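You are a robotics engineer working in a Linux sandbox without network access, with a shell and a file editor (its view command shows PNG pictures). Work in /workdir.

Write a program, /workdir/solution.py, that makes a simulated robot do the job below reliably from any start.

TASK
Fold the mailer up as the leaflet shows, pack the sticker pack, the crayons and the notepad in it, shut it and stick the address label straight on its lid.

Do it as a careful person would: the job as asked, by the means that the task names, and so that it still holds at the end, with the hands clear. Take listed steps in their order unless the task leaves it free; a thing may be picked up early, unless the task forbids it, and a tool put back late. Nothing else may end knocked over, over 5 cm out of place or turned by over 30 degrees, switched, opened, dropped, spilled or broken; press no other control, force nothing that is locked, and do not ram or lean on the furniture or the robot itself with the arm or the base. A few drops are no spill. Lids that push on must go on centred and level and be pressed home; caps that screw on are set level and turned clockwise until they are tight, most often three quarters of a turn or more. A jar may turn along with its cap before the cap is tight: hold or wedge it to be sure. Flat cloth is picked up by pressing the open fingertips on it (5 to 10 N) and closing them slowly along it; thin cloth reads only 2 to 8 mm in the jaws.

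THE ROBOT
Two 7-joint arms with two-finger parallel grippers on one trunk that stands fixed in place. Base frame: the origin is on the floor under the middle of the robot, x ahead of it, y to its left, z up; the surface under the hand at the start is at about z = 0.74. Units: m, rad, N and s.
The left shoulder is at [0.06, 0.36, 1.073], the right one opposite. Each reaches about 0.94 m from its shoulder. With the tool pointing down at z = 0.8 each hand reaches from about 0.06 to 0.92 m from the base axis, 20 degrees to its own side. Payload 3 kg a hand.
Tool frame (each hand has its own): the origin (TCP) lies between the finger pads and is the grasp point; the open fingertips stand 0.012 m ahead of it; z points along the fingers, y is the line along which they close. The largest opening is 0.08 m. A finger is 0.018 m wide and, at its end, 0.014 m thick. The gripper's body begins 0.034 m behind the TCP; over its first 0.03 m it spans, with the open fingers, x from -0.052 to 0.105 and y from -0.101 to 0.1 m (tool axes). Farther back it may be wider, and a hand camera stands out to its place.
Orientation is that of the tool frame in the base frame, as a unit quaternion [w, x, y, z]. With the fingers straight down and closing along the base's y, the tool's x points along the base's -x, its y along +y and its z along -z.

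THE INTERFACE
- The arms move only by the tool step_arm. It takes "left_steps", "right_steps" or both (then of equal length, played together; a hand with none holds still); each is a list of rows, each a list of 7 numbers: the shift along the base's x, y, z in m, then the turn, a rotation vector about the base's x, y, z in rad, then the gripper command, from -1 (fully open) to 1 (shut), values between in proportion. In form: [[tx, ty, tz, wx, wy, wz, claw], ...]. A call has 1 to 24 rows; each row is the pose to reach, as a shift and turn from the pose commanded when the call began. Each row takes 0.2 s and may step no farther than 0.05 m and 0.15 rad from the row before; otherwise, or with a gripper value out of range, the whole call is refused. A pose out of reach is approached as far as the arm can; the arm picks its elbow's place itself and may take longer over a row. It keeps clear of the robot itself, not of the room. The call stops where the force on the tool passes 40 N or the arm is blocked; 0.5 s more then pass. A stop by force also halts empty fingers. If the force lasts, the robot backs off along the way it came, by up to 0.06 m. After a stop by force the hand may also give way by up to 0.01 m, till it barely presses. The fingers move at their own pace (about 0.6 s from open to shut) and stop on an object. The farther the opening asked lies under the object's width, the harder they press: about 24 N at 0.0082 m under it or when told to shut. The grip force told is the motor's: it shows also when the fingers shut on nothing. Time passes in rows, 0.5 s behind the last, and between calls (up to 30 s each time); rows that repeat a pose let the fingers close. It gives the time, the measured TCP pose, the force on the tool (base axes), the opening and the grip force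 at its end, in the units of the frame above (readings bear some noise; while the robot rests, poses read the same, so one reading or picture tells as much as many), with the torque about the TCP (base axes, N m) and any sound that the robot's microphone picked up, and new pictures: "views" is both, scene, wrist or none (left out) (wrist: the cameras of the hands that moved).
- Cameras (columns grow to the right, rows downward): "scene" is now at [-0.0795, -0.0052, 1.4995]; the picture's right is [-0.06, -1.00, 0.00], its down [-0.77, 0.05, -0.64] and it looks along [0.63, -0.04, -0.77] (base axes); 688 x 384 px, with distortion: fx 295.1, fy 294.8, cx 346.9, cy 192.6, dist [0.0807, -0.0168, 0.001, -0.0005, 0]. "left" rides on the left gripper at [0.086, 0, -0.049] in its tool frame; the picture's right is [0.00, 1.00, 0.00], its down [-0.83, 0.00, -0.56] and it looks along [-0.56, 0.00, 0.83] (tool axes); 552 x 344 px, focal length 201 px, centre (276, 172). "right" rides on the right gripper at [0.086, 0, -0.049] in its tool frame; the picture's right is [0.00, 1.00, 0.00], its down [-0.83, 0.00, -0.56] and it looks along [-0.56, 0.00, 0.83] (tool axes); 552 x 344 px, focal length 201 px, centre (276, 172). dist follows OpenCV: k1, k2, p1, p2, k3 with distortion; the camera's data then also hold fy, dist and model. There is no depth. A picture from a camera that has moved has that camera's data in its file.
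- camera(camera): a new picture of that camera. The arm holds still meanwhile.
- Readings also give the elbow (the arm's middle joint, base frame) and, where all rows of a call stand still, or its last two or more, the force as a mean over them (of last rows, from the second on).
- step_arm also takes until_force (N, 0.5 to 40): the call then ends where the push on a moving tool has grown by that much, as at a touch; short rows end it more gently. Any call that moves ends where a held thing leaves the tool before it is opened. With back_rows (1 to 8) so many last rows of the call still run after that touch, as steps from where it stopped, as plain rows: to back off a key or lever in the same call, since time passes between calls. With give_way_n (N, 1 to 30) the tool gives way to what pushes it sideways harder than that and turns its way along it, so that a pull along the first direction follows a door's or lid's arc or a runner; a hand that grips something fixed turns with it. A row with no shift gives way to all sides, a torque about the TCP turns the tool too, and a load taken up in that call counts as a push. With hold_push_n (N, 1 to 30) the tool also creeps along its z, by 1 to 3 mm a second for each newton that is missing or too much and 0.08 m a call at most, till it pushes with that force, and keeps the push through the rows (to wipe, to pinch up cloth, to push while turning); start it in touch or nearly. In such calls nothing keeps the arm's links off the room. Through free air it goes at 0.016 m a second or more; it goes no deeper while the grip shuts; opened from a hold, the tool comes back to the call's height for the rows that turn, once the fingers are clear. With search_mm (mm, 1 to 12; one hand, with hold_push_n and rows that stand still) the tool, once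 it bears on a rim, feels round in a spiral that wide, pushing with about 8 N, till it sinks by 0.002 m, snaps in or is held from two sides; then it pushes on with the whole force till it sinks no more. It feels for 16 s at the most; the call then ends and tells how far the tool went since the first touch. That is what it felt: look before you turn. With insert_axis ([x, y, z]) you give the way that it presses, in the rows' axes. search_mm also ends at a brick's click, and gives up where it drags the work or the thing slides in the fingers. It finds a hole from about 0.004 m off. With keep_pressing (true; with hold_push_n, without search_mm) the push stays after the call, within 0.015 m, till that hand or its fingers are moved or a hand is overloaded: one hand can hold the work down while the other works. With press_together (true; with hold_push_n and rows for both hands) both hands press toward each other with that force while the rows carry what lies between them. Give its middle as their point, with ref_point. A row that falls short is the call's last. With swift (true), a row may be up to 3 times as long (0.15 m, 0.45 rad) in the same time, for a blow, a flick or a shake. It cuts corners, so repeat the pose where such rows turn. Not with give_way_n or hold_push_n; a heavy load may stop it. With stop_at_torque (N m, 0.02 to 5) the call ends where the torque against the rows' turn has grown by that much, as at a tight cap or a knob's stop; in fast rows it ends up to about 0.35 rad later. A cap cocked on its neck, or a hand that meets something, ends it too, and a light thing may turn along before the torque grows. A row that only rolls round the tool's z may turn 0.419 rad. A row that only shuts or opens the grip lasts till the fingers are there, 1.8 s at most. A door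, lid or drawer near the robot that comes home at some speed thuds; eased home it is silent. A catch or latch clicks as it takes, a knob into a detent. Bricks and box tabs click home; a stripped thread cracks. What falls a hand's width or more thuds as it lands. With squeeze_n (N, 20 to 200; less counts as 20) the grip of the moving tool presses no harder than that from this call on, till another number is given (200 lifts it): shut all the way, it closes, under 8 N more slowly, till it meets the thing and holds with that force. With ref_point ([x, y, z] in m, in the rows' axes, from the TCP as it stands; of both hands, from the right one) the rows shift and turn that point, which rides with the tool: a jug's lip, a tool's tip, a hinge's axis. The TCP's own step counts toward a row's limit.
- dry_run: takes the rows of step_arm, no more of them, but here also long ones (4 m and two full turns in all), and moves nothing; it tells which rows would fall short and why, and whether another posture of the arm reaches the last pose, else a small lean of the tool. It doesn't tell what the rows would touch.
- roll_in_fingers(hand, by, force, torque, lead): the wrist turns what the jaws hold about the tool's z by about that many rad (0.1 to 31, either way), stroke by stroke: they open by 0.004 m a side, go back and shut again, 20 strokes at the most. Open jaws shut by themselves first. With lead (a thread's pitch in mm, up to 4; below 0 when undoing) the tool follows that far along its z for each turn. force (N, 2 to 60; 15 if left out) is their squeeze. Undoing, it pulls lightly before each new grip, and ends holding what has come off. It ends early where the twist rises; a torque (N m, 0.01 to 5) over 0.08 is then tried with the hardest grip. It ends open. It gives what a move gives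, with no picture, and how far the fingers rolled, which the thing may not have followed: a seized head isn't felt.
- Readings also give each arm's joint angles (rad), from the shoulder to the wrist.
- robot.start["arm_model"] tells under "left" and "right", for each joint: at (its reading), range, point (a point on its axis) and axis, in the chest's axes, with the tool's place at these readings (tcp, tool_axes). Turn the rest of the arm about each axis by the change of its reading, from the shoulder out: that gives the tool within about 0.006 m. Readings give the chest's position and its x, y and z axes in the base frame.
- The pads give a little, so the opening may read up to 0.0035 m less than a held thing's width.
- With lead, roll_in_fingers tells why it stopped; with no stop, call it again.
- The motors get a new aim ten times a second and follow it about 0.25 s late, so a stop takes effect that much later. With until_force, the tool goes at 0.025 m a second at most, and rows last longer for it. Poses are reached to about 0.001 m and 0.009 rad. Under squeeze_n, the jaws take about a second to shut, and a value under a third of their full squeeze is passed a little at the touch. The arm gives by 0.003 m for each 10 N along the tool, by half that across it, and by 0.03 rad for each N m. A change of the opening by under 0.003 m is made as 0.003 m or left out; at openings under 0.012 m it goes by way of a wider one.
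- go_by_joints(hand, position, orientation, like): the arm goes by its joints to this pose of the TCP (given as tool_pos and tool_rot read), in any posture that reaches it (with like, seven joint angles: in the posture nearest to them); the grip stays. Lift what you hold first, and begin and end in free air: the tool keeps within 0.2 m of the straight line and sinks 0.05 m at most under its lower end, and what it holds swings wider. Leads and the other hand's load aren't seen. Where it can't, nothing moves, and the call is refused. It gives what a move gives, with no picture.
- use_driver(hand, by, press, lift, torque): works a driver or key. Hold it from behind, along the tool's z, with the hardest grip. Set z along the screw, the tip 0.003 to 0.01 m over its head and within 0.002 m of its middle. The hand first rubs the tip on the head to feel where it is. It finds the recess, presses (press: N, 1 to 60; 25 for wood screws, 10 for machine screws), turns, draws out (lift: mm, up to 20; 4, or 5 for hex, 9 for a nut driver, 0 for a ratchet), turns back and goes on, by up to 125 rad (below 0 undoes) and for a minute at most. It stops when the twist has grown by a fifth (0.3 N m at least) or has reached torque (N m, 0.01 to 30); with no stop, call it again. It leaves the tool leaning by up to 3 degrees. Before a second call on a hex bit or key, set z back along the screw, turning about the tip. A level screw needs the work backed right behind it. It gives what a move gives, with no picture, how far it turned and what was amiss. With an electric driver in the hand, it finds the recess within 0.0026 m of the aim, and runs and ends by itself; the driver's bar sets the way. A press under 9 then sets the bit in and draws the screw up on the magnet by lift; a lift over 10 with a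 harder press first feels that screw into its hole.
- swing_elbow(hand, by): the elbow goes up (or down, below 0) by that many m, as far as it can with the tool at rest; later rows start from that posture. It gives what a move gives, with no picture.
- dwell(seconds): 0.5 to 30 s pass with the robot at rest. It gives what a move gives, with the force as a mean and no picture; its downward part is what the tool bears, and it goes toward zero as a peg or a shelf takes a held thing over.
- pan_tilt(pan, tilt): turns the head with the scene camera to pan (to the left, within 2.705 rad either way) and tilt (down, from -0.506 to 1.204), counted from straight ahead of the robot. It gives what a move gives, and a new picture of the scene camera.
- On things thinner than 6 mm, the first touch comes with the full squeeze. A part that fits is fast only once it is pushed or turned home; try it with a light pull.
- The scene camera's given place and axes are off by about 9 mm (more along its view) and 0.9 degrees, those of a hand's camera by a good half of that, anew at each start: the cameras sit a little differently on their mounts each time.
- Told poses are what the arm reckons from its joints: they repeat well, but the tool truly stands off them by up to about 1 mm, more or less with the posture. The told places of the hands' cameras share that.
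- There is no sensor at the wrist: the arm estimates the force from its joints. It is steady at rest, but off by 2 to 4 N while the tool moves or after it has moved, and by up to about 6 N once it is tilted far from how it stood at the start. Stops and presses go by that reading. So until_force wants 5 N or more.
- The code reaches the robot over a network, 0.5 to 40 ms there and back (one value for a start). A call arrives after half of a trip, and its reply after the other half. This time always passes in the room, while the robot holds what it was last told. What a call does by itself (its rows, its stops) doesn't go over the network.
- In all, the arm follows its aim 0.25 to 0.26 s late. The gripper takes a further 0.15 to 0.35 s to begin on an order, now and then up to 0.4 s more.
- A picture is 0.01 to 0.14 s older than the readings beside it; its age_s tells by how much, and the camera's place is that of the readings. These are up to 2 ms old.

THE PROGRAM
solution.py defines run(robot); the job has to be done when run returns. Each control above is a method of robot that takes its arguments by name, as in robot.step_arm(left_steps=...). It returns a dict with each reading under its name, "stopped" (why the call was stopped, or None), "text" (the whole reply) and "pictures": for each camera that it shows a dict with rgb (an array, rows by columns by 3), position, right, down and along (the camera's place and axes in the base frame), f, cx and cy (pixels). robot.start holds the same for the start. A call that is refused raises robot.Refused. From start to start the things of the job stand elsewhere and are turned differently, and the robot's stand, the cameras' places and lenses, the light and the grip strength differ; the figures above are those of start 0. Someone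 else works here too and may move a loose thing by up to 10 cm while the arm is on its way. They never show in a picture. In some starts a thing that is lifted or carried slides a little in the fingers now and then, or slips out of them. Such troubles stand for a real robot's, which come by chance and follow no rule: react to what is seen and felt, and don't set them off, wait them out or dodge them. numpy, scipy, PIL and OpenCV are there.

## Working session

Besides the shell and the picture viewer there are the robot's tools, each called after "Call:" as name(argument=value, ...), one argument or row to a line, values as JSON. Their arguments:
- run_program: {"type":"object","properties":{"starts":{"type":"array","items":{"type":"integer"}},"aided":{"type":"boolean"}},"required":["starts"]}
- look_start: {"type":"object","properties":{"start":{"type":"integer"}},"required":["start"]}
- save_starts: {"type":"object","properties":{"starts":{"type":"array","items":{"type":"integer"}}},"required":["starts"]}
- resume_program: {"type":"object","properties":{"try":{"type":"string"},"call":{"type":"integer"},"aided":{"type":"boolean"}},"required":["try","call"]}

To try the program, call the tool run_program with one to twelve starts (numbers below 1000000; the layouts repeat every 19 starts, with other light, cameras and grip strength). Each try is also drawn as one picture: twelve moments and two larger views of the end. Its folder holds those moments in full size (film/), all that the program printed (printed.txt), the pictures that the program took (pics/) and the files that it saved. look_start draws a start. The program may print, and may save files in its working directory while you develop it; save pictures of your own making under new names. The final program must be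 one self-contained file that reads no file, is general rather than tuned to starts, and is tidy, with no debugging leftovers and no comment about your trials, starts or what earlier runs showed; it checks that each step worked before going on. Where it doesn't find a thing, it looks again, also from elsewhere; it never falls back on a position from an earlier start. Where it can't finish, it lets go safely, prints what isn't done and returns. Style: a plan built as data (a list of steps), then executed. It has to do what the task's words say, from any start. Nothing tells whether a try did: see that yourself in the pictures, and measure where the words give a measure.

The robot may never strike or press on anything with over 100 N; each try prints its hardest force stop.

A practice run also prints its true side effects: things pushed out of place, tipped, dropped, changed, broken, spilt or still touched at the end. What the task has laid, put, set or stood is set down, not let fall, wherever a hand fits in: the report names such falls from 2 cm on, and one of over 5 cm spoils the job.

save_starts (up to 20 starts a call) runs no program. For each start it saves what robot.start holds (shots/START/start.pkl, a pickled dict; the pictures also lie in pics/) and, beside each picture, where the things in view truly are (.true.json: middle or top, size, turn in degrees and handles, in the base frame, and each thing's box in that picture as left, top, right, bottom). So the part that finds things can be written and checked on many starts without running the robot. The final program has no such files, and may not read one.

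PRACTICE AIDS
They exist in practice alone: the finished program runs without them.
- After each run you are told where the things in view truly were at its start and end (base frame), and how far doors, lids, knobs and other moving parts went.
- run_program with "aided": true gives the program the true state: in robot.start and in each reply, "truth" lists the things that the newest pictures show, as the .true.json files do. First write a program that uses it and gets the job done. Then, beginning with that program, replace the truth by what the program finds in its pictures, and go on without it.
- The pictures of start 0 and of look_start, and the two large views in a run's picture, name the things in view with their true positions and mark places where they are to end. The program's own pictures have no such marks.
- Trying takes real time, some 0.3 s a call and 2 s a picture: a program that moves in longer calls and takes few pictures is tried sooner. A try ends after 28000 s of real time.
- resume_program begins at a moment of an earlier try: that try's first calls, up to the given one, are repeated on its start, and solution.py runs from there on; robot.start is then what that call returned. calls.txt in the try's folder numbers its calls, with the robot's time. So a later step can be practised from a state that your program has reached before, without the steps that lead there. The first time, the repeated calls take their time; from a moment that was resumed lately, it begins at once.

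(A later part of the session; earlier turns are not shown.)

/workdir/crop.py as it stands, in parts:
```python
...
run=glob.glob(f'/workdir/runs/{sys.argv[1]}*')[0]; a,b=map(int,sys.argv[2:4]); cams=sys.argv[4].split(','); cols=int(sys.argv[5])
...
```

```bash
cd /workdir && sed -n 260,500p src/e_job.py
```

```text
        arms, item = self.arms, ITEMS[name]
        width = item.size[0]
        self.seek_item(name, self.look("left", "scene"))
        for _ in range(3):
            top = Frame(self.items[name].origin, wrap(self.items[name].yaw + 115, 180) - 115)
            arms.go("left", self.item_grip(top, (0, 0, 110), width + 14), rest=1)
            self.seek_item(name, self.look("left"))
            if np.linalg.norm(top.local(self.items[name].origin)) < 20:
                break
        top = Frame(self.items[name].origin, top.yaw + wrap(self.items[name].yaw - top.yaw, 180))
        arms.go("left", self.item_grip(top, (0, 0, 25), width + 14))
        arms.go("left", self.item_grip(top, (0, 0, -8), width + 14), pace=10)
        if abs(arms.grip("left", width - 10) - width) > 5:
            raise Trouble(f"the {name} is not between the fingers")
        self.loads["left"] = name, arms.aim["left"]
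        arms.go("left", raised(arms.aim["left"], 30), pace=15)

    def pack(self, name, x, floor):
        """Lays an item into the box at that X, on what is `floor` mm high there."""
        arms, (width, _, height) = self.arms, ITEMS[name].size
        if "left" not in self.loads:
            self.pick_item(name)
        def at(*point, gap=width - 10):
            return self.item_grip(self.mailer, point, gap)
        self.approach({"left": [at(-260, -50, 45), at(-165, -50, 45)]})
        arms.go("left", at(-160, -50, 82), at(x, -30, 82), at(x, -4, 78))
        arms.go("left", at(x, 0, 62), at(x, 2, floor + height - 7.5), pace=8)
        if abs(arms.opening("left") - width) > 5:
            raise Trouble(f"the {name} has slipped out of the fingers")
        arms.grip("left", width + 8)
        del self.loads["left"]
        arms.go("left", at(x, -5, 70, gap=width + 8), at(x, -45, 110, gap=width + 8))

    def require_packed(self, name):
        for view in self.look("left"):
            pixels = item_pixels(view, ITEMS[name])
            if len(pixels) < 100 or (np.abs(self.mailer.local(view.at_height(pixels.mean(0), TABLE + 0.025))[:2]) > (75, 45)).any():
                raise Trouble(f"the {name} is not seen in the box")
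        self.arms.go("left", self.item_grip(self.mailer, (-260, -50, 120), WIDEST))
        self.locate()

    # -- shutting

    def make_room_to_shut(self):
        if self.clearance(self.place(), SHUT_ROOM) < 12 or any(self.cramp(self.place(), hand) > 20 for hand in HANDS):
            self.take_hold("left", lean=0)
            self.carry(self.work_place(SHUT_ROOM, "right", BOX))
            self.let_go()
            self.locate()

    def on_panel(self, name, point, bends):
        """Where a point of the flat blank lies in the formed box with these further bends."""
        axes, shift = fold({"back wall": 90, **bends})[name]
        return axes @ np.array(point, float) + shift

    def flap_grip(self, hand, lid, flap=0.0, gap=0.0):
        """The pose of a hand that pinches the tuck flap, with the lid and the flap bent so far."""
        at = self.on_panel("tuck flap", (40, 258, CARD / 2), {"lid": lid, "tuck flap": flap})
        return self.mailer.of(hand).pose(at, attitude(OUTWARD, lid + flap, BEHIND), gap)

    def hold_lid(self, hand):
        """Pinches the tuck flap and leans on it: the box is too light to stay where it is by itself."""
        arms, astride = self.arms, self.flap_grip(hand, self.bends["lid"], gap=50)
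        self.approach({hand: [raised(arms.aim[hand], 70), drawn_back(astride, 50)]})
        arms.go(hand, astride, pace=20)
        if not 1.0 < arms.grip(hand, 0) < 8.0:
            raise Trouble("the tuck flap is not between the fingers")
        arms.go(hand, raised(arms.aim[hand], -2.5))

    def wing_pusher(self, hand, angle, slack=0.0):
        """The pose of an open hand whose inner finger is behind a lid wing, bent by `angle`."""
        axes = attitude(BEHIND, 30, np.interp(angle, [0, 100], [-10, -38]))
        at = self.on_panel("right lid wing", (125, 192, -slack), {"lid": self.bends["lid"], "right lid wing": angle})
        return self.mailer.of(hand).pose(at, axes, WIDEST, (leading_corner(axes, heading(-angle - 90))[0], WIDEST / 2 + 14, FINGERTIP))

    def fold_wing(self, hand):
        arms, helper, pusher = self.arms, OTHER[hand], partial(self.wing_pusher, hand)
        self.hold_lid(helper)
        behind = pusher(min(self.bends.get(hand + " lid wing", 0), 60), 14)
        arms.go(hand, self.aside(hand, behind, 60, 40), self.aside(hand, behind, 30), behind)
        self.expect({hand + " lid wing": 89})
        arms.go(hand, *map(pusher, span(0, 171, 12)), pace=10, rest=3)
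        clear = pusher(76, 12)
        arms.go(hand, *[pusher(angle, 3) for angle in span(171, 85, 15)], clear, self.aside(hand, clear, 60, 30), pace=20)
        arms.go(helper, raised(arms.aim[helper], 2.5))
        arms.grip(helper, 40)
        arms.go(helper, raised(arms.aim[helper], 45), raised(self.parked(helper), 70))

    def flap_cage(self, flap):
        """The pose of the open left hand with the tuck flap's edge in the corner between its palm and its front finger."""
        at = self.on_panel("tuck flap", (45, 283, CARD / 2), {"lid": -14, "tuck flap": flap})
        return self.mailer.of("left").pose(at, attitude(OUTWARD, flap / 4 - 17, BEHIND), 66, (0, 31, PALM))

    def crease_flap(self):
        """Starts the tuck flap's bend in a pinch and then pushes it end on: a push across it would only shut the lid."""
        arms, lid = self.arms, self.bends["lid"]
        self.expect({"lid": 0, "tuck flap": 58})
        arms.go("left", *[self.flap_grip("left", lid - share * (lid + 14), 38 * share) for share in span(0, 1, 0.2)], pace=8)
        arms.grip("left", 66)
        arms.go("left", raised(self.flap_cage(12), 8), pace=10)
        arms.go("left", *map(self.flap_cage, span(12, 110, 12)), pace=5, rest=2)
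        arms.go("left", *map(self.flap_cage, span(110, 56, 15)), pace=15)

    def lid_clamp(self, lid, radius, tilt, gap=61.0):
        """The pose of the left hand, tilted against the lid, whose rear fingertip lies on it `radius` mm from its hinge."""
        at = self.on_panel("lid", (45, 117.1 + radius, 0), {"lid": lid})
        return self.mailer.of("left").pose(at, attitude(OUTWARD, lid - tilt, BEHIND), gap, (0, -gap / 2, FINGERTIP))

    def clamp_lid(self, lid):
        """Closes the left hand in till the lid lies on its rear finger and the bent tuck flap on its front one."""
        arms, clamp = self.arms, partial(self.lid_clamp, lid)
        arms.go("left", clamp(86, 55, WIDEST), pace=10, rest=1)
        arms.go("left", clamp(80, 53, 76), clamp(72, 47, 76), clamp(62, 43, 76), pace=3, swing=0.05)
        arms.go("left", clamp(58, 43), pace=3, rest=2)

    def clamp_upright_lid(self):
        """Bends the tuck flap and clamps the lid, while the right hand holds the box down by its front wall."""
        arms = self.arms
        holder = self.mailer.pose((78, -59, 60), attitude(BEHIND, 12, BEHIND))
        beside = self.mailer.pose((190, -70, 130), attitude(BEHIND))
        self.approach({"right": [beside]})
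        arms.go("right", drawn_back(holder, 35))
        self.press("right", holder, 16)
        if self.bends.get("tuck flap", 0) < 35:
            self.hold_lid("left")
            self.crease_flap()
        else:
            arms.go("left", raised(arms.aim["left"], 90), drawn_back(self.lid_clamp(8, 86, 55, WIDEST), 70))
        self.clamp_lid(8)
        arms.go("right", drawn_back(holder, 35), beside, self.parked("right"))

    def shut_lid(self):
        """One finger lowers the lid while the other keeps the tuck flap bent till it is behind the front wall."""
        arms, clamp, lid = self.arms, self.lid_clamp, self.bends["lid"]
        if lid < 25:
            lid = 8
            self.clamp_upright_lid()
        elif lid < 70:
            lid = min(lid, 50)
            self.approach({"left": [drawn_back(clamp(lid, 86, 55, WIDEST), 70)]})
            self.clamp_lid(lid)
        else:
            self.approach({"left": [drawn_back(clamp(72, 56, 62, WIDEST), 70)]})
        self.expect(SHUT)
        if lid < 70:
            arms.go("left", *[clamp(angle, 58, 43) for angle in span(lid, 56, 8)], pace=8, swing=0.07)
            arms.go("left", clamp(65, 54, 53), clamp(72, 55, 62), pace=4, swing=0.05)
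        arms.go("left", clamp(72, 56, 62, WIDEST), pace=15, rest=2)
        arms.go("left", clamp(82, 56, 72, WIDEST), clamp(94, 56, 84, WIDEST), pace=3, rest=5)
        arms.go("left", drawn_back(arms.aim["left"], 70), pace=15)

    # -- the label

    @staticmethod
    def label_grip(frame, at, gap=0.0):
        """The pose of the right hand with its pads sloping down toward the label's far end and their foremost corner at `at`."""
        axes = turn(turn((1, 0, 0), -40) @ UP, 50) @ attitude(INWARD, 50, BEHIND)
        return frame.pose(at, axes, gap, (-9, 0, FINGERTIP))

    def peel_label(self):
        arms = self.arms
        arms.go("right", self.label.pose((0, -20, 130), attitude(BEHIND), 40), rest=2)
        self.seek_label(self.look("right"))
        grip = partial(self.label_grip, self.label)
        arms.go("right", self.label.pose((40, -70, 150), attitude(BEHIND), 40))
        arms.take_posture("right", LABEL_POSTURE, grip((0, -70, 90)))
        arms.go("right", grip((0, -70, 3), 40))
        arms.go("right", grip((0, -28, 3), 40), pace=8)
        arms.go("right", grip((0, -28, 3)), rest=4)
        self.loads["right"] = "label", arms.aim["right"]
        arms.go("right", *[grip((0, y, z)) for y, z in ((-24, 15), (-18, 35), (-5, 60), (-5, 100))], pace=4)
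        if not self.still_holds("right"):
            raise Trouble("the label is not between the fingers")

    def sight_label(self, plane, lookouts, start=-np.inf):
        """Finds the label in that plane over the lid with the left hand's camera."""
        for pose in lookouts:
            self.arms.go("left", pose, rest=2)
            found = find_label(self.look("left")[0], plane, 75, 45, start)
            if found:
                return found
        return None

    def straightened(self, pose, plane):
        """The right hand's pose, changed so that the label that it holds comes to lie as the frame `plane`."""
        lookouts = [self.mailer.of("left").pose((x, y, 200), attitude(INWARD, 34, OUTWARD), WIDEST) for x, y in ((85, 65), (100, 85))]
        x, y, angle = self.sight_label(plane, lookouts, -10) or (0, 0, 0)
        rotation = turn(plane.axes[:, 2], -angle)
        return Pose(plane.origin + rotation @ (pose.place - plane.world((x, y, 0))), rotation @ pose.axes, pose.gap)

    def stick_label(self):
        """Lays the label on the lid from its far end on and holds it down while the fingers leave it."""
        arms = self.arms
        if "right" not in self.loads:
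            self.peel_label()
        def corner(slope):
            return np.array([LABEL_ASIDE, 44, LID_TOP]) - 71 * turn((1, 0, 0), -slope)[:, 1]
        def laying(slope, gap=0.0):
            way = corner(slope) - shown + gap / 2 * turn((1, 0, 0), -40) @ UP
            return opened(shifted(held, self.mailer.axes @ way), gap)
        shown = corner(LABEL_DROOP) + 20 * UP
        held = self.label_grip(self.mailer, shown)
        self.approach({"right": [self.aside("right", held, 90, 50)]}, pace=25)
        arms.go("right", held, pace=20)
        plane = Frame(self.mailer.world(shown + 28 * turn((1, 0, 0), -LABEL_DROOP)[:, 1]), self.mailer.yaw)
        held = self.straightened(held, plane.sloped(LABEL_DROOP))
        if not self.still_holds("right"):
            raise Trouble("the label has slipped out of the fingers")
        holder = self.mailer.of("left").pose((17 - LABEL_ASIDE, 26, LID_TOP), attitude(OUTWARD, 27, OUTWARD), point=(9, 0, FINGERTIP))
        arms.go("left", self.aside("left", arms.aim["left"], 70), self.aside("left", holder, 90, 90))
        arms.go("right", held, *map(laying, span(LABEL_DROOP, 12, 7)), pace=3)
        arms.go("left", raised(holder, 30))
        self.press("left", holder, 12)
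        arms.go("right", laying(12, 7), laying(12, 14), rest=3)
        del self.loads["right"]
        away = shifted(arms.aim["right"], self.mailer.axes @ (10, -40, 0))
        arms.go("right", away, pace=4)
        arms.move({"right": [self.aside("right", away, 120, 120)], "left": [raised(holder, 40)]})
        self.retire({"right": self.parked("right")})

    def smooth_label(self):
        """Dabs the whole label down, from its middle to its ends; a stroke would drag the light box along."""
        for gap in (0, 28, 56):
            for x in (0, -20, 20):
                dab = self.mailer.of("left").pose((x - LABEL_ASIDE, 0, LID_TOP - gap / 40), attitude(OUTWARD), gap)
                self.arms.go("left", raised(dab, 14), rest=1)
                self.press("left", dab, 12)
                self.arms.go("left", raised(dab, 14))
        self.arms.go("left", raised(dab, 90))

    def require_label(self):
        lid = Frame(self.mailer.world((LABEL_ASIDE, 0, LID_TOP)), self.mailer.yaw)
        found = self.sight_label(lid, [lid.of("left").pose((x, 0, 130), attitude(OUTWARD), WIDEST) for x in (10, 50, 90)])
        self.require({"tuck flap": 80, "lid": 84})
        if not found:
            raise Trouble("the label is not seen on the lid")
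        if abs(wrap(lid.yaw + found[2] - self.mailer.yaw)) > 6:
            raise Trouble("the label is not straight")
```

```bash
cd /workdir && cat lr.sh; cat crop.py; for s in 41 54 40 50; do echo "== $s"; sed -n '/== 16/,$p' runs/070_start$s/log.txt | cut -c1-220 | head -40; done
```

```text
#!/bin/bash
# lr.sh run_start first last [width] : calls of the full log, with joint angles if Q=1
awk -v a=$2 -v b=$3 -v q=${Q:-0} '/^[0-9]+ t=/{n=$1} n>=a&&n<=b{ if($1=="q"){ if(q) print } else print }' /workdir/runs/$1/full.txt | sed -E 's/ \(the readin.*//; s/the force on the tool passed its limit/force/; s/; the commanded.*//; s/ out of reach, approached as far as the arm can//; s/ (cray|note|stic)\[[^]]*\]//g' | cut -c1-${4:-190}
"""crop.py run first last cams cols [x y w h scale]"""
import sys,glob,os,cv2,numpy as np
run=glob.glob(f'/workdir/runs/{sys.argv[1]}*')[0]; a,b=map(int,sys.argv[2:4]); cams=sys.argv[4].split(','); cols=int(sys.argv[5])
box=list(map(float,sys.argv[6:11])) or [250,110,200,170,2]
calls=[int(l.split()[0]) for l in open(run+'/calls.txt') if l.split()[-1] in('camera','pan_tilt')]
files=[f for f in sorted(glob.glob(run+'/pics/*.png'),key=lambda f:int(os.path.basename(f).split('_')[0])) if not os.path.basename(f).startswith('000')]
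ims=[]; x,y,w,h=map(int,box[:4]); W,H=int(w*box[4]),int(h*box[4])
for n,f in zip(calls[::-1],files[::-1]):
    c=os.path.basename(f)[:-4].split('_')[1]
    if a<=n<=b and c in cams:
        im=cv2.imread(f); im=im[y:y+h,x:x+w] if c=='scene' else im[::-1,::-1]
        im=np.ascontiguousarray(cv2.resize(im,(W,H),interpolation=cv2.INTER_CUBIC)); cv2.putText(im,f'{n}',(3,16),0,.6,(0,0,255),2); ims.insert(0,im)
while len(ims)%cols: ims.append(np.zeros_like(ims[0]))
cv2.imwrite('/workdir/tmp/a.png',np.vstack([np.hstack(ims[i:i+cols]) for i in range(0,len(ims),cols)]))
== 41
== 16 stick the label on the lid (call 532, t=716)
  label err [ 2.8 -2.7  0. ] y-0.7
  sight [-0.6  2.6 -0.2] true [2.2 2.7 0.7] y-0.1 t46
== 17 press the label down (call 574, t=782)
  sight [ 2.3  0.8 -1.8] true [ 3.9  1.5 -0.5] y-0.1 t2
  #619 t=825 at 0.466,0.013,1 [0.96] TF:90 L:104 BW:88 || M[2,1,1 y-0.2 t0] addr[17,-2,59 y0 t2] LLW=89 L=92 RLW=89 TF=88
END call 619 t=825 []
== 54
== 16 stick the label on the lid (call 494, t=691)
  label err [ 0.1 -0.8  0. ] y-0.2
  sight [ 3.5 13.3  0.1] true [-0.8  4.7  1.3] y0.2 t45
== 17 press the label down (call 539, t=759)
  sight [-0.6 -3.6 -0.3] true [-0.7 -4.7 -0.5] y0.2 t2
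  #585 t=805 at 0.473,-0.101,-0 [0.95] TF:0 L:42 BW:90 || M[0,-1,1 y0.3 t0] addr[13,-7,59 y0 t2] LLW=89 L=92 RLW=90 TF=88
  FALSE ALARM the tuck flap stands at only 0 degrees
END call 585 t=805 []
== 40
== 16 stick the label on the lid (call 461, t=640)
  label err [ 0.7 -1.4  0. ] y-1.0
  TROUBLE the label is not between the fingers
  #487 t=674 at 0.460,-0.003,1 [0.94] BW:88 L:89 || LIWn=94 LWT=85 L=92 RLW=89
== 16 stick the label on the lid (call 487, t=674, AGAIN)
  TROUBLE the label is nowhere to be seen
  #512 t=692 at 0.460,-0.003,1 [0.95] BW:88 L:89 || LIWn=94 LWT=85 L=92 RLW=89
== 16 stick the label on the lid (call 512, t=692, AGAIN)
  TROUBLE the label is nowhere to be seen
END call 528 t=702 ['stick the label on the lid']
== 50
== 16 stick the label on the lid (call 486, t=656)
  label err [-0.3 -1.1  0. ] y0.1
  TROUBLE the label is not between the fingers
  #505 t=684 at 0.469,-0.039,0 [0.92] BW:88 L:89 || bw~90 L=91
== 16 stick the label on the lid (call 505, t=684, AGAIN)
  TROUBLE the label is nowhere to be seen
  #527 t=699 at 0.469,-0.039,0 [0.89] BW:88 L:89 || L=91 RLW=89
== 16 stick the label on the lid (call 527, t=699, AGAIN)
  TROUBLE the label is nowhere to be seen
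END call 542 t=710 ['stick the label on the lid']
```

```bash
cd /workdir && cat runs/070_start52/log.txt | cut -c1-200
```

```text
== 0 find the things on the table (call 0, t=0)
  label err [ 1.3 -0.1  0. ] y0.2
== 1 lift the lid off the table (call 15, t=14)
23 t=24 slide:924 l -80,-52,7 F 3,0,4 o0.0 | r 106,-1,6 F 3,-1,4 o0.0 g17 stopped in row 22 (left hand): the force on the tool passed its limit at 40 N (the reading 
  #30 t=31 at 0.386,-0.123,1 [0.97]  || M[0,2,2 y0.3 t0] bw~1
  #46 t=46 at 0.378,-0.132,-0 [0.99]  || M[-0,1,2 y0.2 t0] bw~-1
  #69 t=77 at 0.376,-0.134,-0 [0.96] BW:21 L:2 || M[-1,2,2 y-0.5 t0] bw~21
== 2 fold up the front wall (call 69, t=77)
  #93 t=129 at 0.382,-0.132,-3 [0.97] FW:83 BW:19 L:1 B:20 || M[0,4,22 y-0.3 t20] bw~1
== 3 fold up the back wall (call 93, t=129)
  #120 t=192 at 0.377,-0.132,-1 [0.81] BW:82 L:13 || M[-1,3,2 y0.0 t0] bw~87 RLW=-6
== 4 fold in the right ears (call 120, t=192)
  #135 t=208 at 0.432,0.002,25 [0.97] BW:79 L:12 || M[0,2,2 y-0.2 t0] BW=80 FW=90 L=10
  #156 t=247 at 0.433,0.002,26 [0.99] RBE:84 RFE:78 BW:72 L:12 || M[0,1,2 y-0.6 t0] BW=73 FW=89 L=9 RFE=80
== 5 fold in the left ears (call 156, t=247)
  #163 t=257 at 0.432,0.002,25 [0.92] BW:72 L:12 || M[0,2,1 y-0.5 t0] bw~76 RFE=79
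  #177 t=272 at 0.472,-0.071,-5 [0.95] BW:73 L:11 || M[-0,1,1 y0.1 t0] BW=73 FW=90 L=9 RBE=83 RFE=79 RLW=-6
  #197 t=308 at 0.473,-0.071,-5 [0.96] LBE:84 LFE:78 BW:75 L:11 || M[-1,2,2 y0.4 t0] BW=76 FW=90 LBE=83 LFE=80 L=9 RBE=83 RFE=79 RLW=-6
== 6 roll the left side over the ears (call 197, t=308)
  #202 t=312 at 0.425,-0.041,10 [0.95] BW:75 L:11 || M[-0,0,1 y-0.2 t0] BW=76 FW=90 LBE=83 LFE=80 L=9 RBE=83 RFE=79 RLW=-6
220 t=351 roller:1189 l -94,-6,23 F 4,-2,1 o18.3 | r 64,-58,38 F -1,-2,-1 o2.9 g22 stopped in row 8 (left hand): the held thing left the tool; the commanded pose is now the  
223 t=356 roller:1189 l -94,-5,21 F -1,-4,24 o9.3 g22 | r 66,-58,38 F -2,-1,3 o2.9 g21  heard: click, click
  #234 t=367 at 0.425,-0.042,10 [0.9] LOW:88 BW:89 L:9 || M[0,1,2 y0.0 t0] BW=88 FW=90 LFE=90 LIWn=92 LWT=88 L=9 RBE=83 RFE=79 RLW=-6
== 7 roll the right side over the ears (call 234, t=367)
  #241 t=375 at 0.425,-0.043,10 [0.92] BW:86 L:12 || M[0,1,1 y-0.2 t0] bw~89 LBE=90 LWT=88 RFE=79 RLW=-6
  #255 t=388 at 0.471,-0.001,0 [0.94] BW:85 L:14 || M[-1,2,2 y-0.4 t0] BW=88 FW=90 LBE=90 LIWn=92 LOW=90 LWT=88 L=9 RBE=83 RFE=79
271 t=421 roller:1189 l -79,-59,33 F 3,1,5 o2.7 g22 | r 96,-5,22 F 7,-7,24 o9.3 g22  heard: click, click
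  #280 t=431 at 0.470,-0.001,1 [0.95] ROW:87 BW:83 L:15 || M[1,2,2 y0.2 t0] BW=89 FW=90 LIWn=92 LOW=90 LWT=88 L=7 RFE=90 RIWn=91 RWT=88
== 8 stand the box clear of the tray (call 280, t=431)
  #285 t=434 at 0.471,-0.019,1 [0.96] BW:84 L:15 || M[1,2,2 y-0.6 t0] BW=89 FW=90 LIWn=92 LOW=90 LWT=88 L=7 RFE=90 RIWn=91 RWT=88
  #292 t=443 at 0.471,-0.020,1 [0.96] BW:86 L:12 || M[0,2,1 y-0.6 t0] LIWn=92 LOW=90 LWT=88 RFE=90 RIWn=91 RLW=-6 ROW=90 RWT=88
== 9 pack the sticker pack (call 292, t=443)
  sticker pack err 1,-0,-9 y0
  sticker pack err 1,-1,-9 y0
  #318 t=468 at 0.472,-0.025,0 [0.94] BW:86 L:12 || M[0,1,1 y-0.2 t0] RLW=-6 stic[39,2,11 y-90 t0]
== 10 pack the crayons (call 318, t=468)
  crayons err 1,1,-9 y0
  crayons err 1,-1,-9 y1
  #344 t=494 at 0.472,-0.023,0 [0.95] BW:86 L:12 || M[0,1,1 y-0.2 t0] cray[-40,1,12 y-90 t0] RLW=-6 stic[39,2,11 y-90 t0]
== 11 pack the notepad (call 344, t=494)
  notepad err 1,-0,-8 y-0
  notepad err 1,-0,-8 y1
  #370 t=518 at 0.471,-0.025,0 [0.95] BW:86 L:12 || M[0,2,1 y-0.5 t0] cray[-40,0,12 y-89 t0] RLW=-6 note[39,1,28 y-89 t0] stic[39,2,11 y-89 t0]
== 12 stand the box clear for shutting (call 370, t=518)
== 13 fold in the left wing (call 370, t=518)
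  #395 t=551 at 0.471,-0.025,1 [0.92] LLW:107 BW:87 L:14 || M[-0,1,1 y-1.0 t0] cray[-40,1,12 y-89 t0] LLW=88 RLW=-6 note[40,2,28 y-89 t0] stic[39,3,11 y-89 t0]
== 14 fold in the right wing (call 395, t=551)
  #418 t=580 at 0.471,-0.025,1 [0.95] RLW:89 BW:89 L:12 || M[0,1,1 y-0.3 t0] cray[-40,1,12 y-89 t0] LLW=88 RLW=89 note[39,1,28 y-89 t0] stic[39,2,11 y-89 t0]
== 15 shut the lid (call 418, t=580)
443 t=615 clamp_lid:1347 l -46,26,160 F 0,-0,2 o69.8 g8 | r 78,-59,60 F 1,-2,1 o0.0 g16 stopped in row 7 (left hand): the held thing left the tool; the commanded pose is now the  
451 t=630 shut_lid:1381 l -41,-21,88 F -6,-5,32 o74.1 g22 | r 328,-57,199 F 0,-3,-1 o79.6  
453 t=633 shut_lid:1383 l -41,-28,80 F 2,-0,6 o80.0 | r 328,-56,198 F -0,-1,-0 o79.6 stopped in row 7 (left hand): the force on the tool passed its limit at 44 N (the readings 
  TROUBLE a move was stopped: stopped in row 7 (left hand): the force on the tool passed its limit at 44 N (the readings are from after the stop); the commanded pose is now the measured one
  #462 t=641 at 0.462,-0.024,3 [0.95] L:37 TF:55 BW:91 || M[0,2,1 y0.2 t0] cray[-40,1,12 y-89 t0] LLW=88 RLW=88 note[40,3,28 y-89 t0] stic[39,3,11 y-90 t0]
== 15 shut the lid (call 462, t=641, AGAIN)
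  #480 t=665 at 0.474,-0.023,3 [0.97] TF:45 L:50 BW:91 || M[1,2,1 y-0.7 t0] cray[-42,0,12 y-89 t0] LLW=88 RLW=89 note[41,4,28 y-88 t0] stic[41,4,11 y-89 t0]
  TROUBLE the tuck flap stands at only 45 degrees
  #489 t=673 at 0.475,-0.024,3 [0.97] BW:91 L:50 || M[0,1,1 y-0.6 t0] cray[-42,0,12 y-89 t0] LLW=88 RLW=89 note[41,4,28 y-88 t0] stic[41,4,11 y-89 t0]
== 15 shut the lid (call 489, t=673, AGAIN)
499 t=688 shut_lid:1381 l -45,-23,73 F -0,-2,3 o66.2 g4 | r 327,-65,200 F 0,-0,-3 o79.6 stopped in row 5 (left hand): the held thing left the tool; the commanded pose is now the  
  #509 t=699 at 0.518,-0.019,3 [0.96] TF:38 L:52 BW:91 || M[1,1,1 y-0.5 t0] cray[-43,-4,12 y-90 t0] LLW=88 RLW=89 TF=37 note[43,-1,28 y-89 t0]
  TROUBLE the tuck flap stands at only 38 degrees
END call 509 t=699 ['shut the lid']
```

```bash
cd /workdir && ls runs/070_start52 | head -50; ls runs/070_start52/pics | head -12; ls runs/070_start52/pics | wc -l; ls runs/070_start52/film; cat runs/070_start52/printed.txt | tail -20; du -sh runs; df -h . | tail -1
```

```text
calls.txt
film
film.png
full.txt
log.txt
pics
printed.txt
solution.py
state01.pkl
state01c.pkl
state02.pkl
state02c.pkl
state03.pkl
state03c.pkl
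state04.pkl
state04c.pkl
state05.pkl
state05c.pkl
state06.pkl
state06c.pkl
state07.pkl
state07c.pkl
state08.pkl
state08c.pkl
state09.pkl
state09c.pkl
state10.pkl
state10c.pkl
state11.pkl
state11c.pkl
state12.pkl
state13.pkl
state13c.pkl
state14.pkl
state14c.pkl
state15.pkl
state15c.pkl
stateEND.pkl
000_left.json
000_left.png
000_right.json
000_right.png
000_scene.json
000_scene.png
002_scene.json
002_scene.png
003_scene.json
003_scene.png
004_left.json
004_left.png
286
00_0s.png
01_47s.png
02_85s.png
03_208s.png
04_329s.png
05_388s.png
06_453s.png
07_494s.png
08_554s.png
09_646s.png
10_673s.png
11_699s.png
shut the lid: a move was stopped: stopped in row 7 (left hand): the force on the tool passed its limit at 44 N (the readings are from after the stop); the commanded pose is now the measured one
shut the lid: the tuck flap stands at only 45 degrees
shut the lid: the tuck flap stands at only 38 degrees
1.9G	runs
/dev/vda        252G  3.3G   78G   5% /
```

```bash
cd /workdir && cat > tmp/scenes.py <<'EOF'
"""scenes.py run x y w h scale cols [first last] : contact sheet of scene pictures with call numbers"""
import sys,subprocess
a=sys.argv
subprocess.run(['python3','crop.py',a[1],*(a[8:10] or ['0','9999']),'scene',a[7],*a[2:7]],cwd='/workdir')
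EOF
python3 tmp/scenes.py 070_start52 140 60 240 220 1.0 7
```

```text
(no output)
```

View /workdir/tmp/a.png

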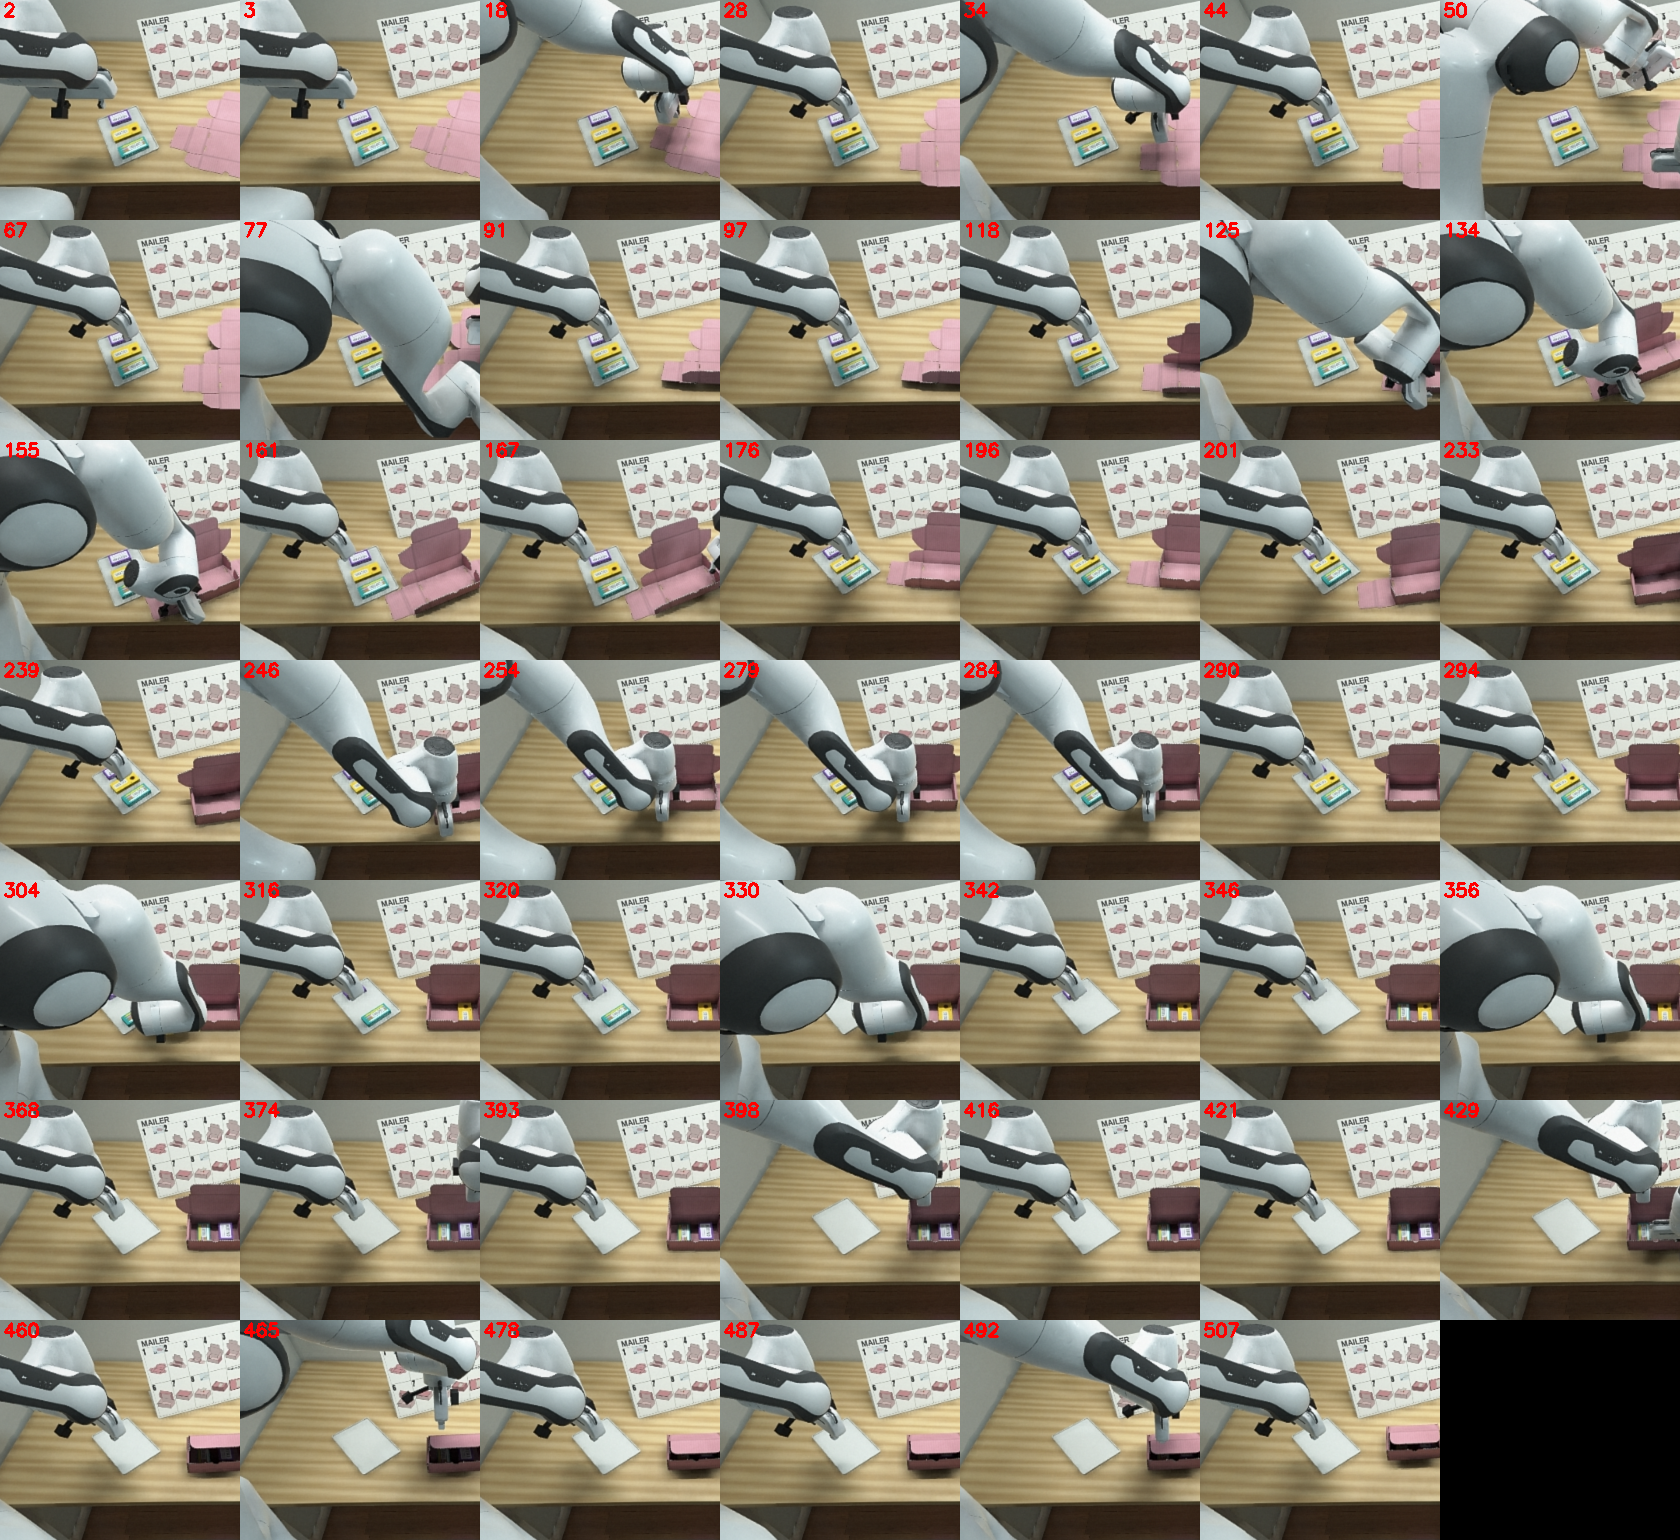

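```bash
cd /workdir && python3 tmp/scenes.py 070_start54 120 60 280 220 1.0 6 0 300 && cp tmp/a.png tmp/b.png; grep -A0 '^  #\|^==' runs/070_start54/log.txt | cut -c1-70 | head -30;  python3 tmp/scenes.py 070_start40 120 60 280 220 1.0 6 0 300;  grep -A0 '^  #\|^==' runs/070_start40/log.txt | cut -c1-70 | head -30
```

```text
== 0 find the things on the table (call 0, t=0)
--
== 1 lift the lid off the table (call 15, t=15)
  #30 t=33 at 0.388,-0.113,4 [0.13, 0.99]  || M[-0,-2,2 y0.2 t0] bw~1
  #47 t=51 at 0.379,-0.109,-2 [0.99]  || M[-0,-2,2 y-0.3 t0] bw~1
  #70 t=83 at 0.376,-0.109,-2 [0.99] BW:20 L:1 || M[-1,-1,1 y-0.1 t0] 
== 2 fold up the front wall (call 70, t=83)
  #87 t=102 at 0.385,-0.111,1 [0.99] BW:20 L:1 || M[-0,-1,2 y-0.3 t0] 
  #103 t=120 at 0.378,-0.109,-1 [0.99] BW:19 L:1 || M[-0,-1,2 y0.2 t0]
  #129 t=175 at 0.383,-0.107,-4 [0.97] FW:81 BW:20 L:0 B:19 || M[-1,3,
== 3 fold up the back wall (call 129, t=175)
  #156 t=238 at 0.381,-0.107,-3 [0.91] BW:81 L:16 || M[-1,1,2 y0.6 t0]
== 4 fold in the right ears (call 156, t=238)
  #171 t=254 at 0.416,-0.080,25 [0.96] BW:79 L:12 || M[-1,-1,2 y0.3 t0
  #192 t=292 at 0.417,-0.081,25 [0.95] RBE:87 RFE:78 BW:74 L:12 || M[-
== 5 fold in the left ears (call 192, t=292)
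  #199 t=302 at 0.417,-0.081,25 [0.91] BW:75 L:10 || M[-1,-1,1 y0.1 t0
  #213 t=317 at 0.504,-0.111,-10 [0.91] BW:76 L:8 || M[-1,-1,2 y0.4 t0
  #233 t=354 at 0.505,-0.111,-10 [0.92] LBE:85 LFE:72 BW:73 L:7 || M[-
== 6 roll the left side over the ears (call 233, t=354)
  #238 t=360 at 0.552,0.059,-26 [0.99] BW:71 L:9 || M[-2,-1,2 y0.6 t0]
--
  #270 t=420 at 0.553,0.057,-26 [0.97] LOW:87 BW:86 L:11 || M[-2,-1,2 
== 7 roll the right side over the ears (call 270, t=420)
  #277 t=429 at 0.554,0.058,-26 [0.98] BW:88 L:10 || M[-1,-1,1 y-0.0 t
  #291 t=442 at 0.475,0.000,0 [0.96] BW:86 L:12 || M[-1,-2,2 y-0.0 t0]
--
  #316 t=485 at 0.476,0.001,0 [0.97] ROW:86 BW:86 L:12 || M[0,-1,2 y-0
== 8 stand the box clear of the tray (call 316, t=485)
  #321 t=489 at 0.475,-0.089,-0 [0.96] BW:85 L:13 || M[0,-1,2 y0.2 t0]
== 0 find the things on the table (call 0, t=0)
--
== 1 lift the lid off the table (call 15, t=13)
  #31 t=32 at 0.372,-0.034,-4 [0.07, 0.99]  || M[0,2,2 y0.1 t0] bw~1
  #47 t=48 at 0.381,-0.027,2 [0.98]  || M[1,2,2 y0.2 t0] bw~1
  #70 t=77 at 0.379,-0.027,2 [0.98] BW:20 L:2 || M[1,2,1 y0.4 t0] bw~2
== 2 fold up the front wall (call 70, t=77)
  #94 t=130 at 0.384,-0.026,-0 [0.97] FW:79 BW:19 L:1 B:0 || M[1,1,2 y
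== 3 fold up the back wall (call 94, t=130)
  #122 t=193 at 0.379,-0.026,1 [0.97] BW:83 L:12 || M[0,2,2 y0.2 t0] b
== 4 fold in the right ears (call 122, t=193)
  #136 t=207 at 0.423,0.030,-10 [0.92] BW:80 L:10 || M[-0,1,2 y-0.1 t0
  #156 t=244 at 0.423,0.030,-10 [0.96] RBE:85 RFE:78 BW:75 L:10 || M[-
== 5 fold in the left ears (call 156, t=244)
  #163 t=253 at 0.423,0.030,-10 [0.9] BW:75 L:10 || M[-0,2,1 y-0.0 t0]
  #176 t=266 at 0.470,-0.011,-20 [0.98] BW:75 L:9 || M[-0,2,2 y0.3 t0]
  #196 t=304 at 0.471,-0.011,-20 [0.96] LBE:81 LFE:78 BW:71 L:9 || M[-
== 6 roll the left side over the ears (call 196, t=304)
  #202 t=310 at 0.452,-0.009,10 [0.96] BW:73 L:9 || M[2,0,1 y0.1 t0] B
--
  #236 t=367 at 0.452,-0.009,11 [0.94] LOW:88 BW:86 L:12 || M[2,0,2 y-
== 7 roll the right side over the ears (call 236, t=367)
  #243 t=376 at 0.452,-0.011,10 [0.96] BW:87 L:10 || M[1,1,1 y0.0 t0] 
  #257 t=389 at 0.461,-0.000,-4 [0.99] BW:88 L:9 || M[0,2,2 y-0.5 t0] 
--
  #284 t=436 at 0.460,0.000,-4 [0.98] ROW:88 BW:88 L:9 || M[1,2,2 y0.3
== 8 stand the box clear of the tray (call 284, t=436)
  #289 t=440 at 0.471,-0.000,0 [0.98] BW:88 L:9 || M[1,2,2 y-0.0 t0] B
  #296 t=448 at 0.470,0.001,0 [0.97] BW:88 L:9 || M[1,2,1 y-0.2 t0] LI
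== 9 pack the sticker pack (call 296, t=448)
```

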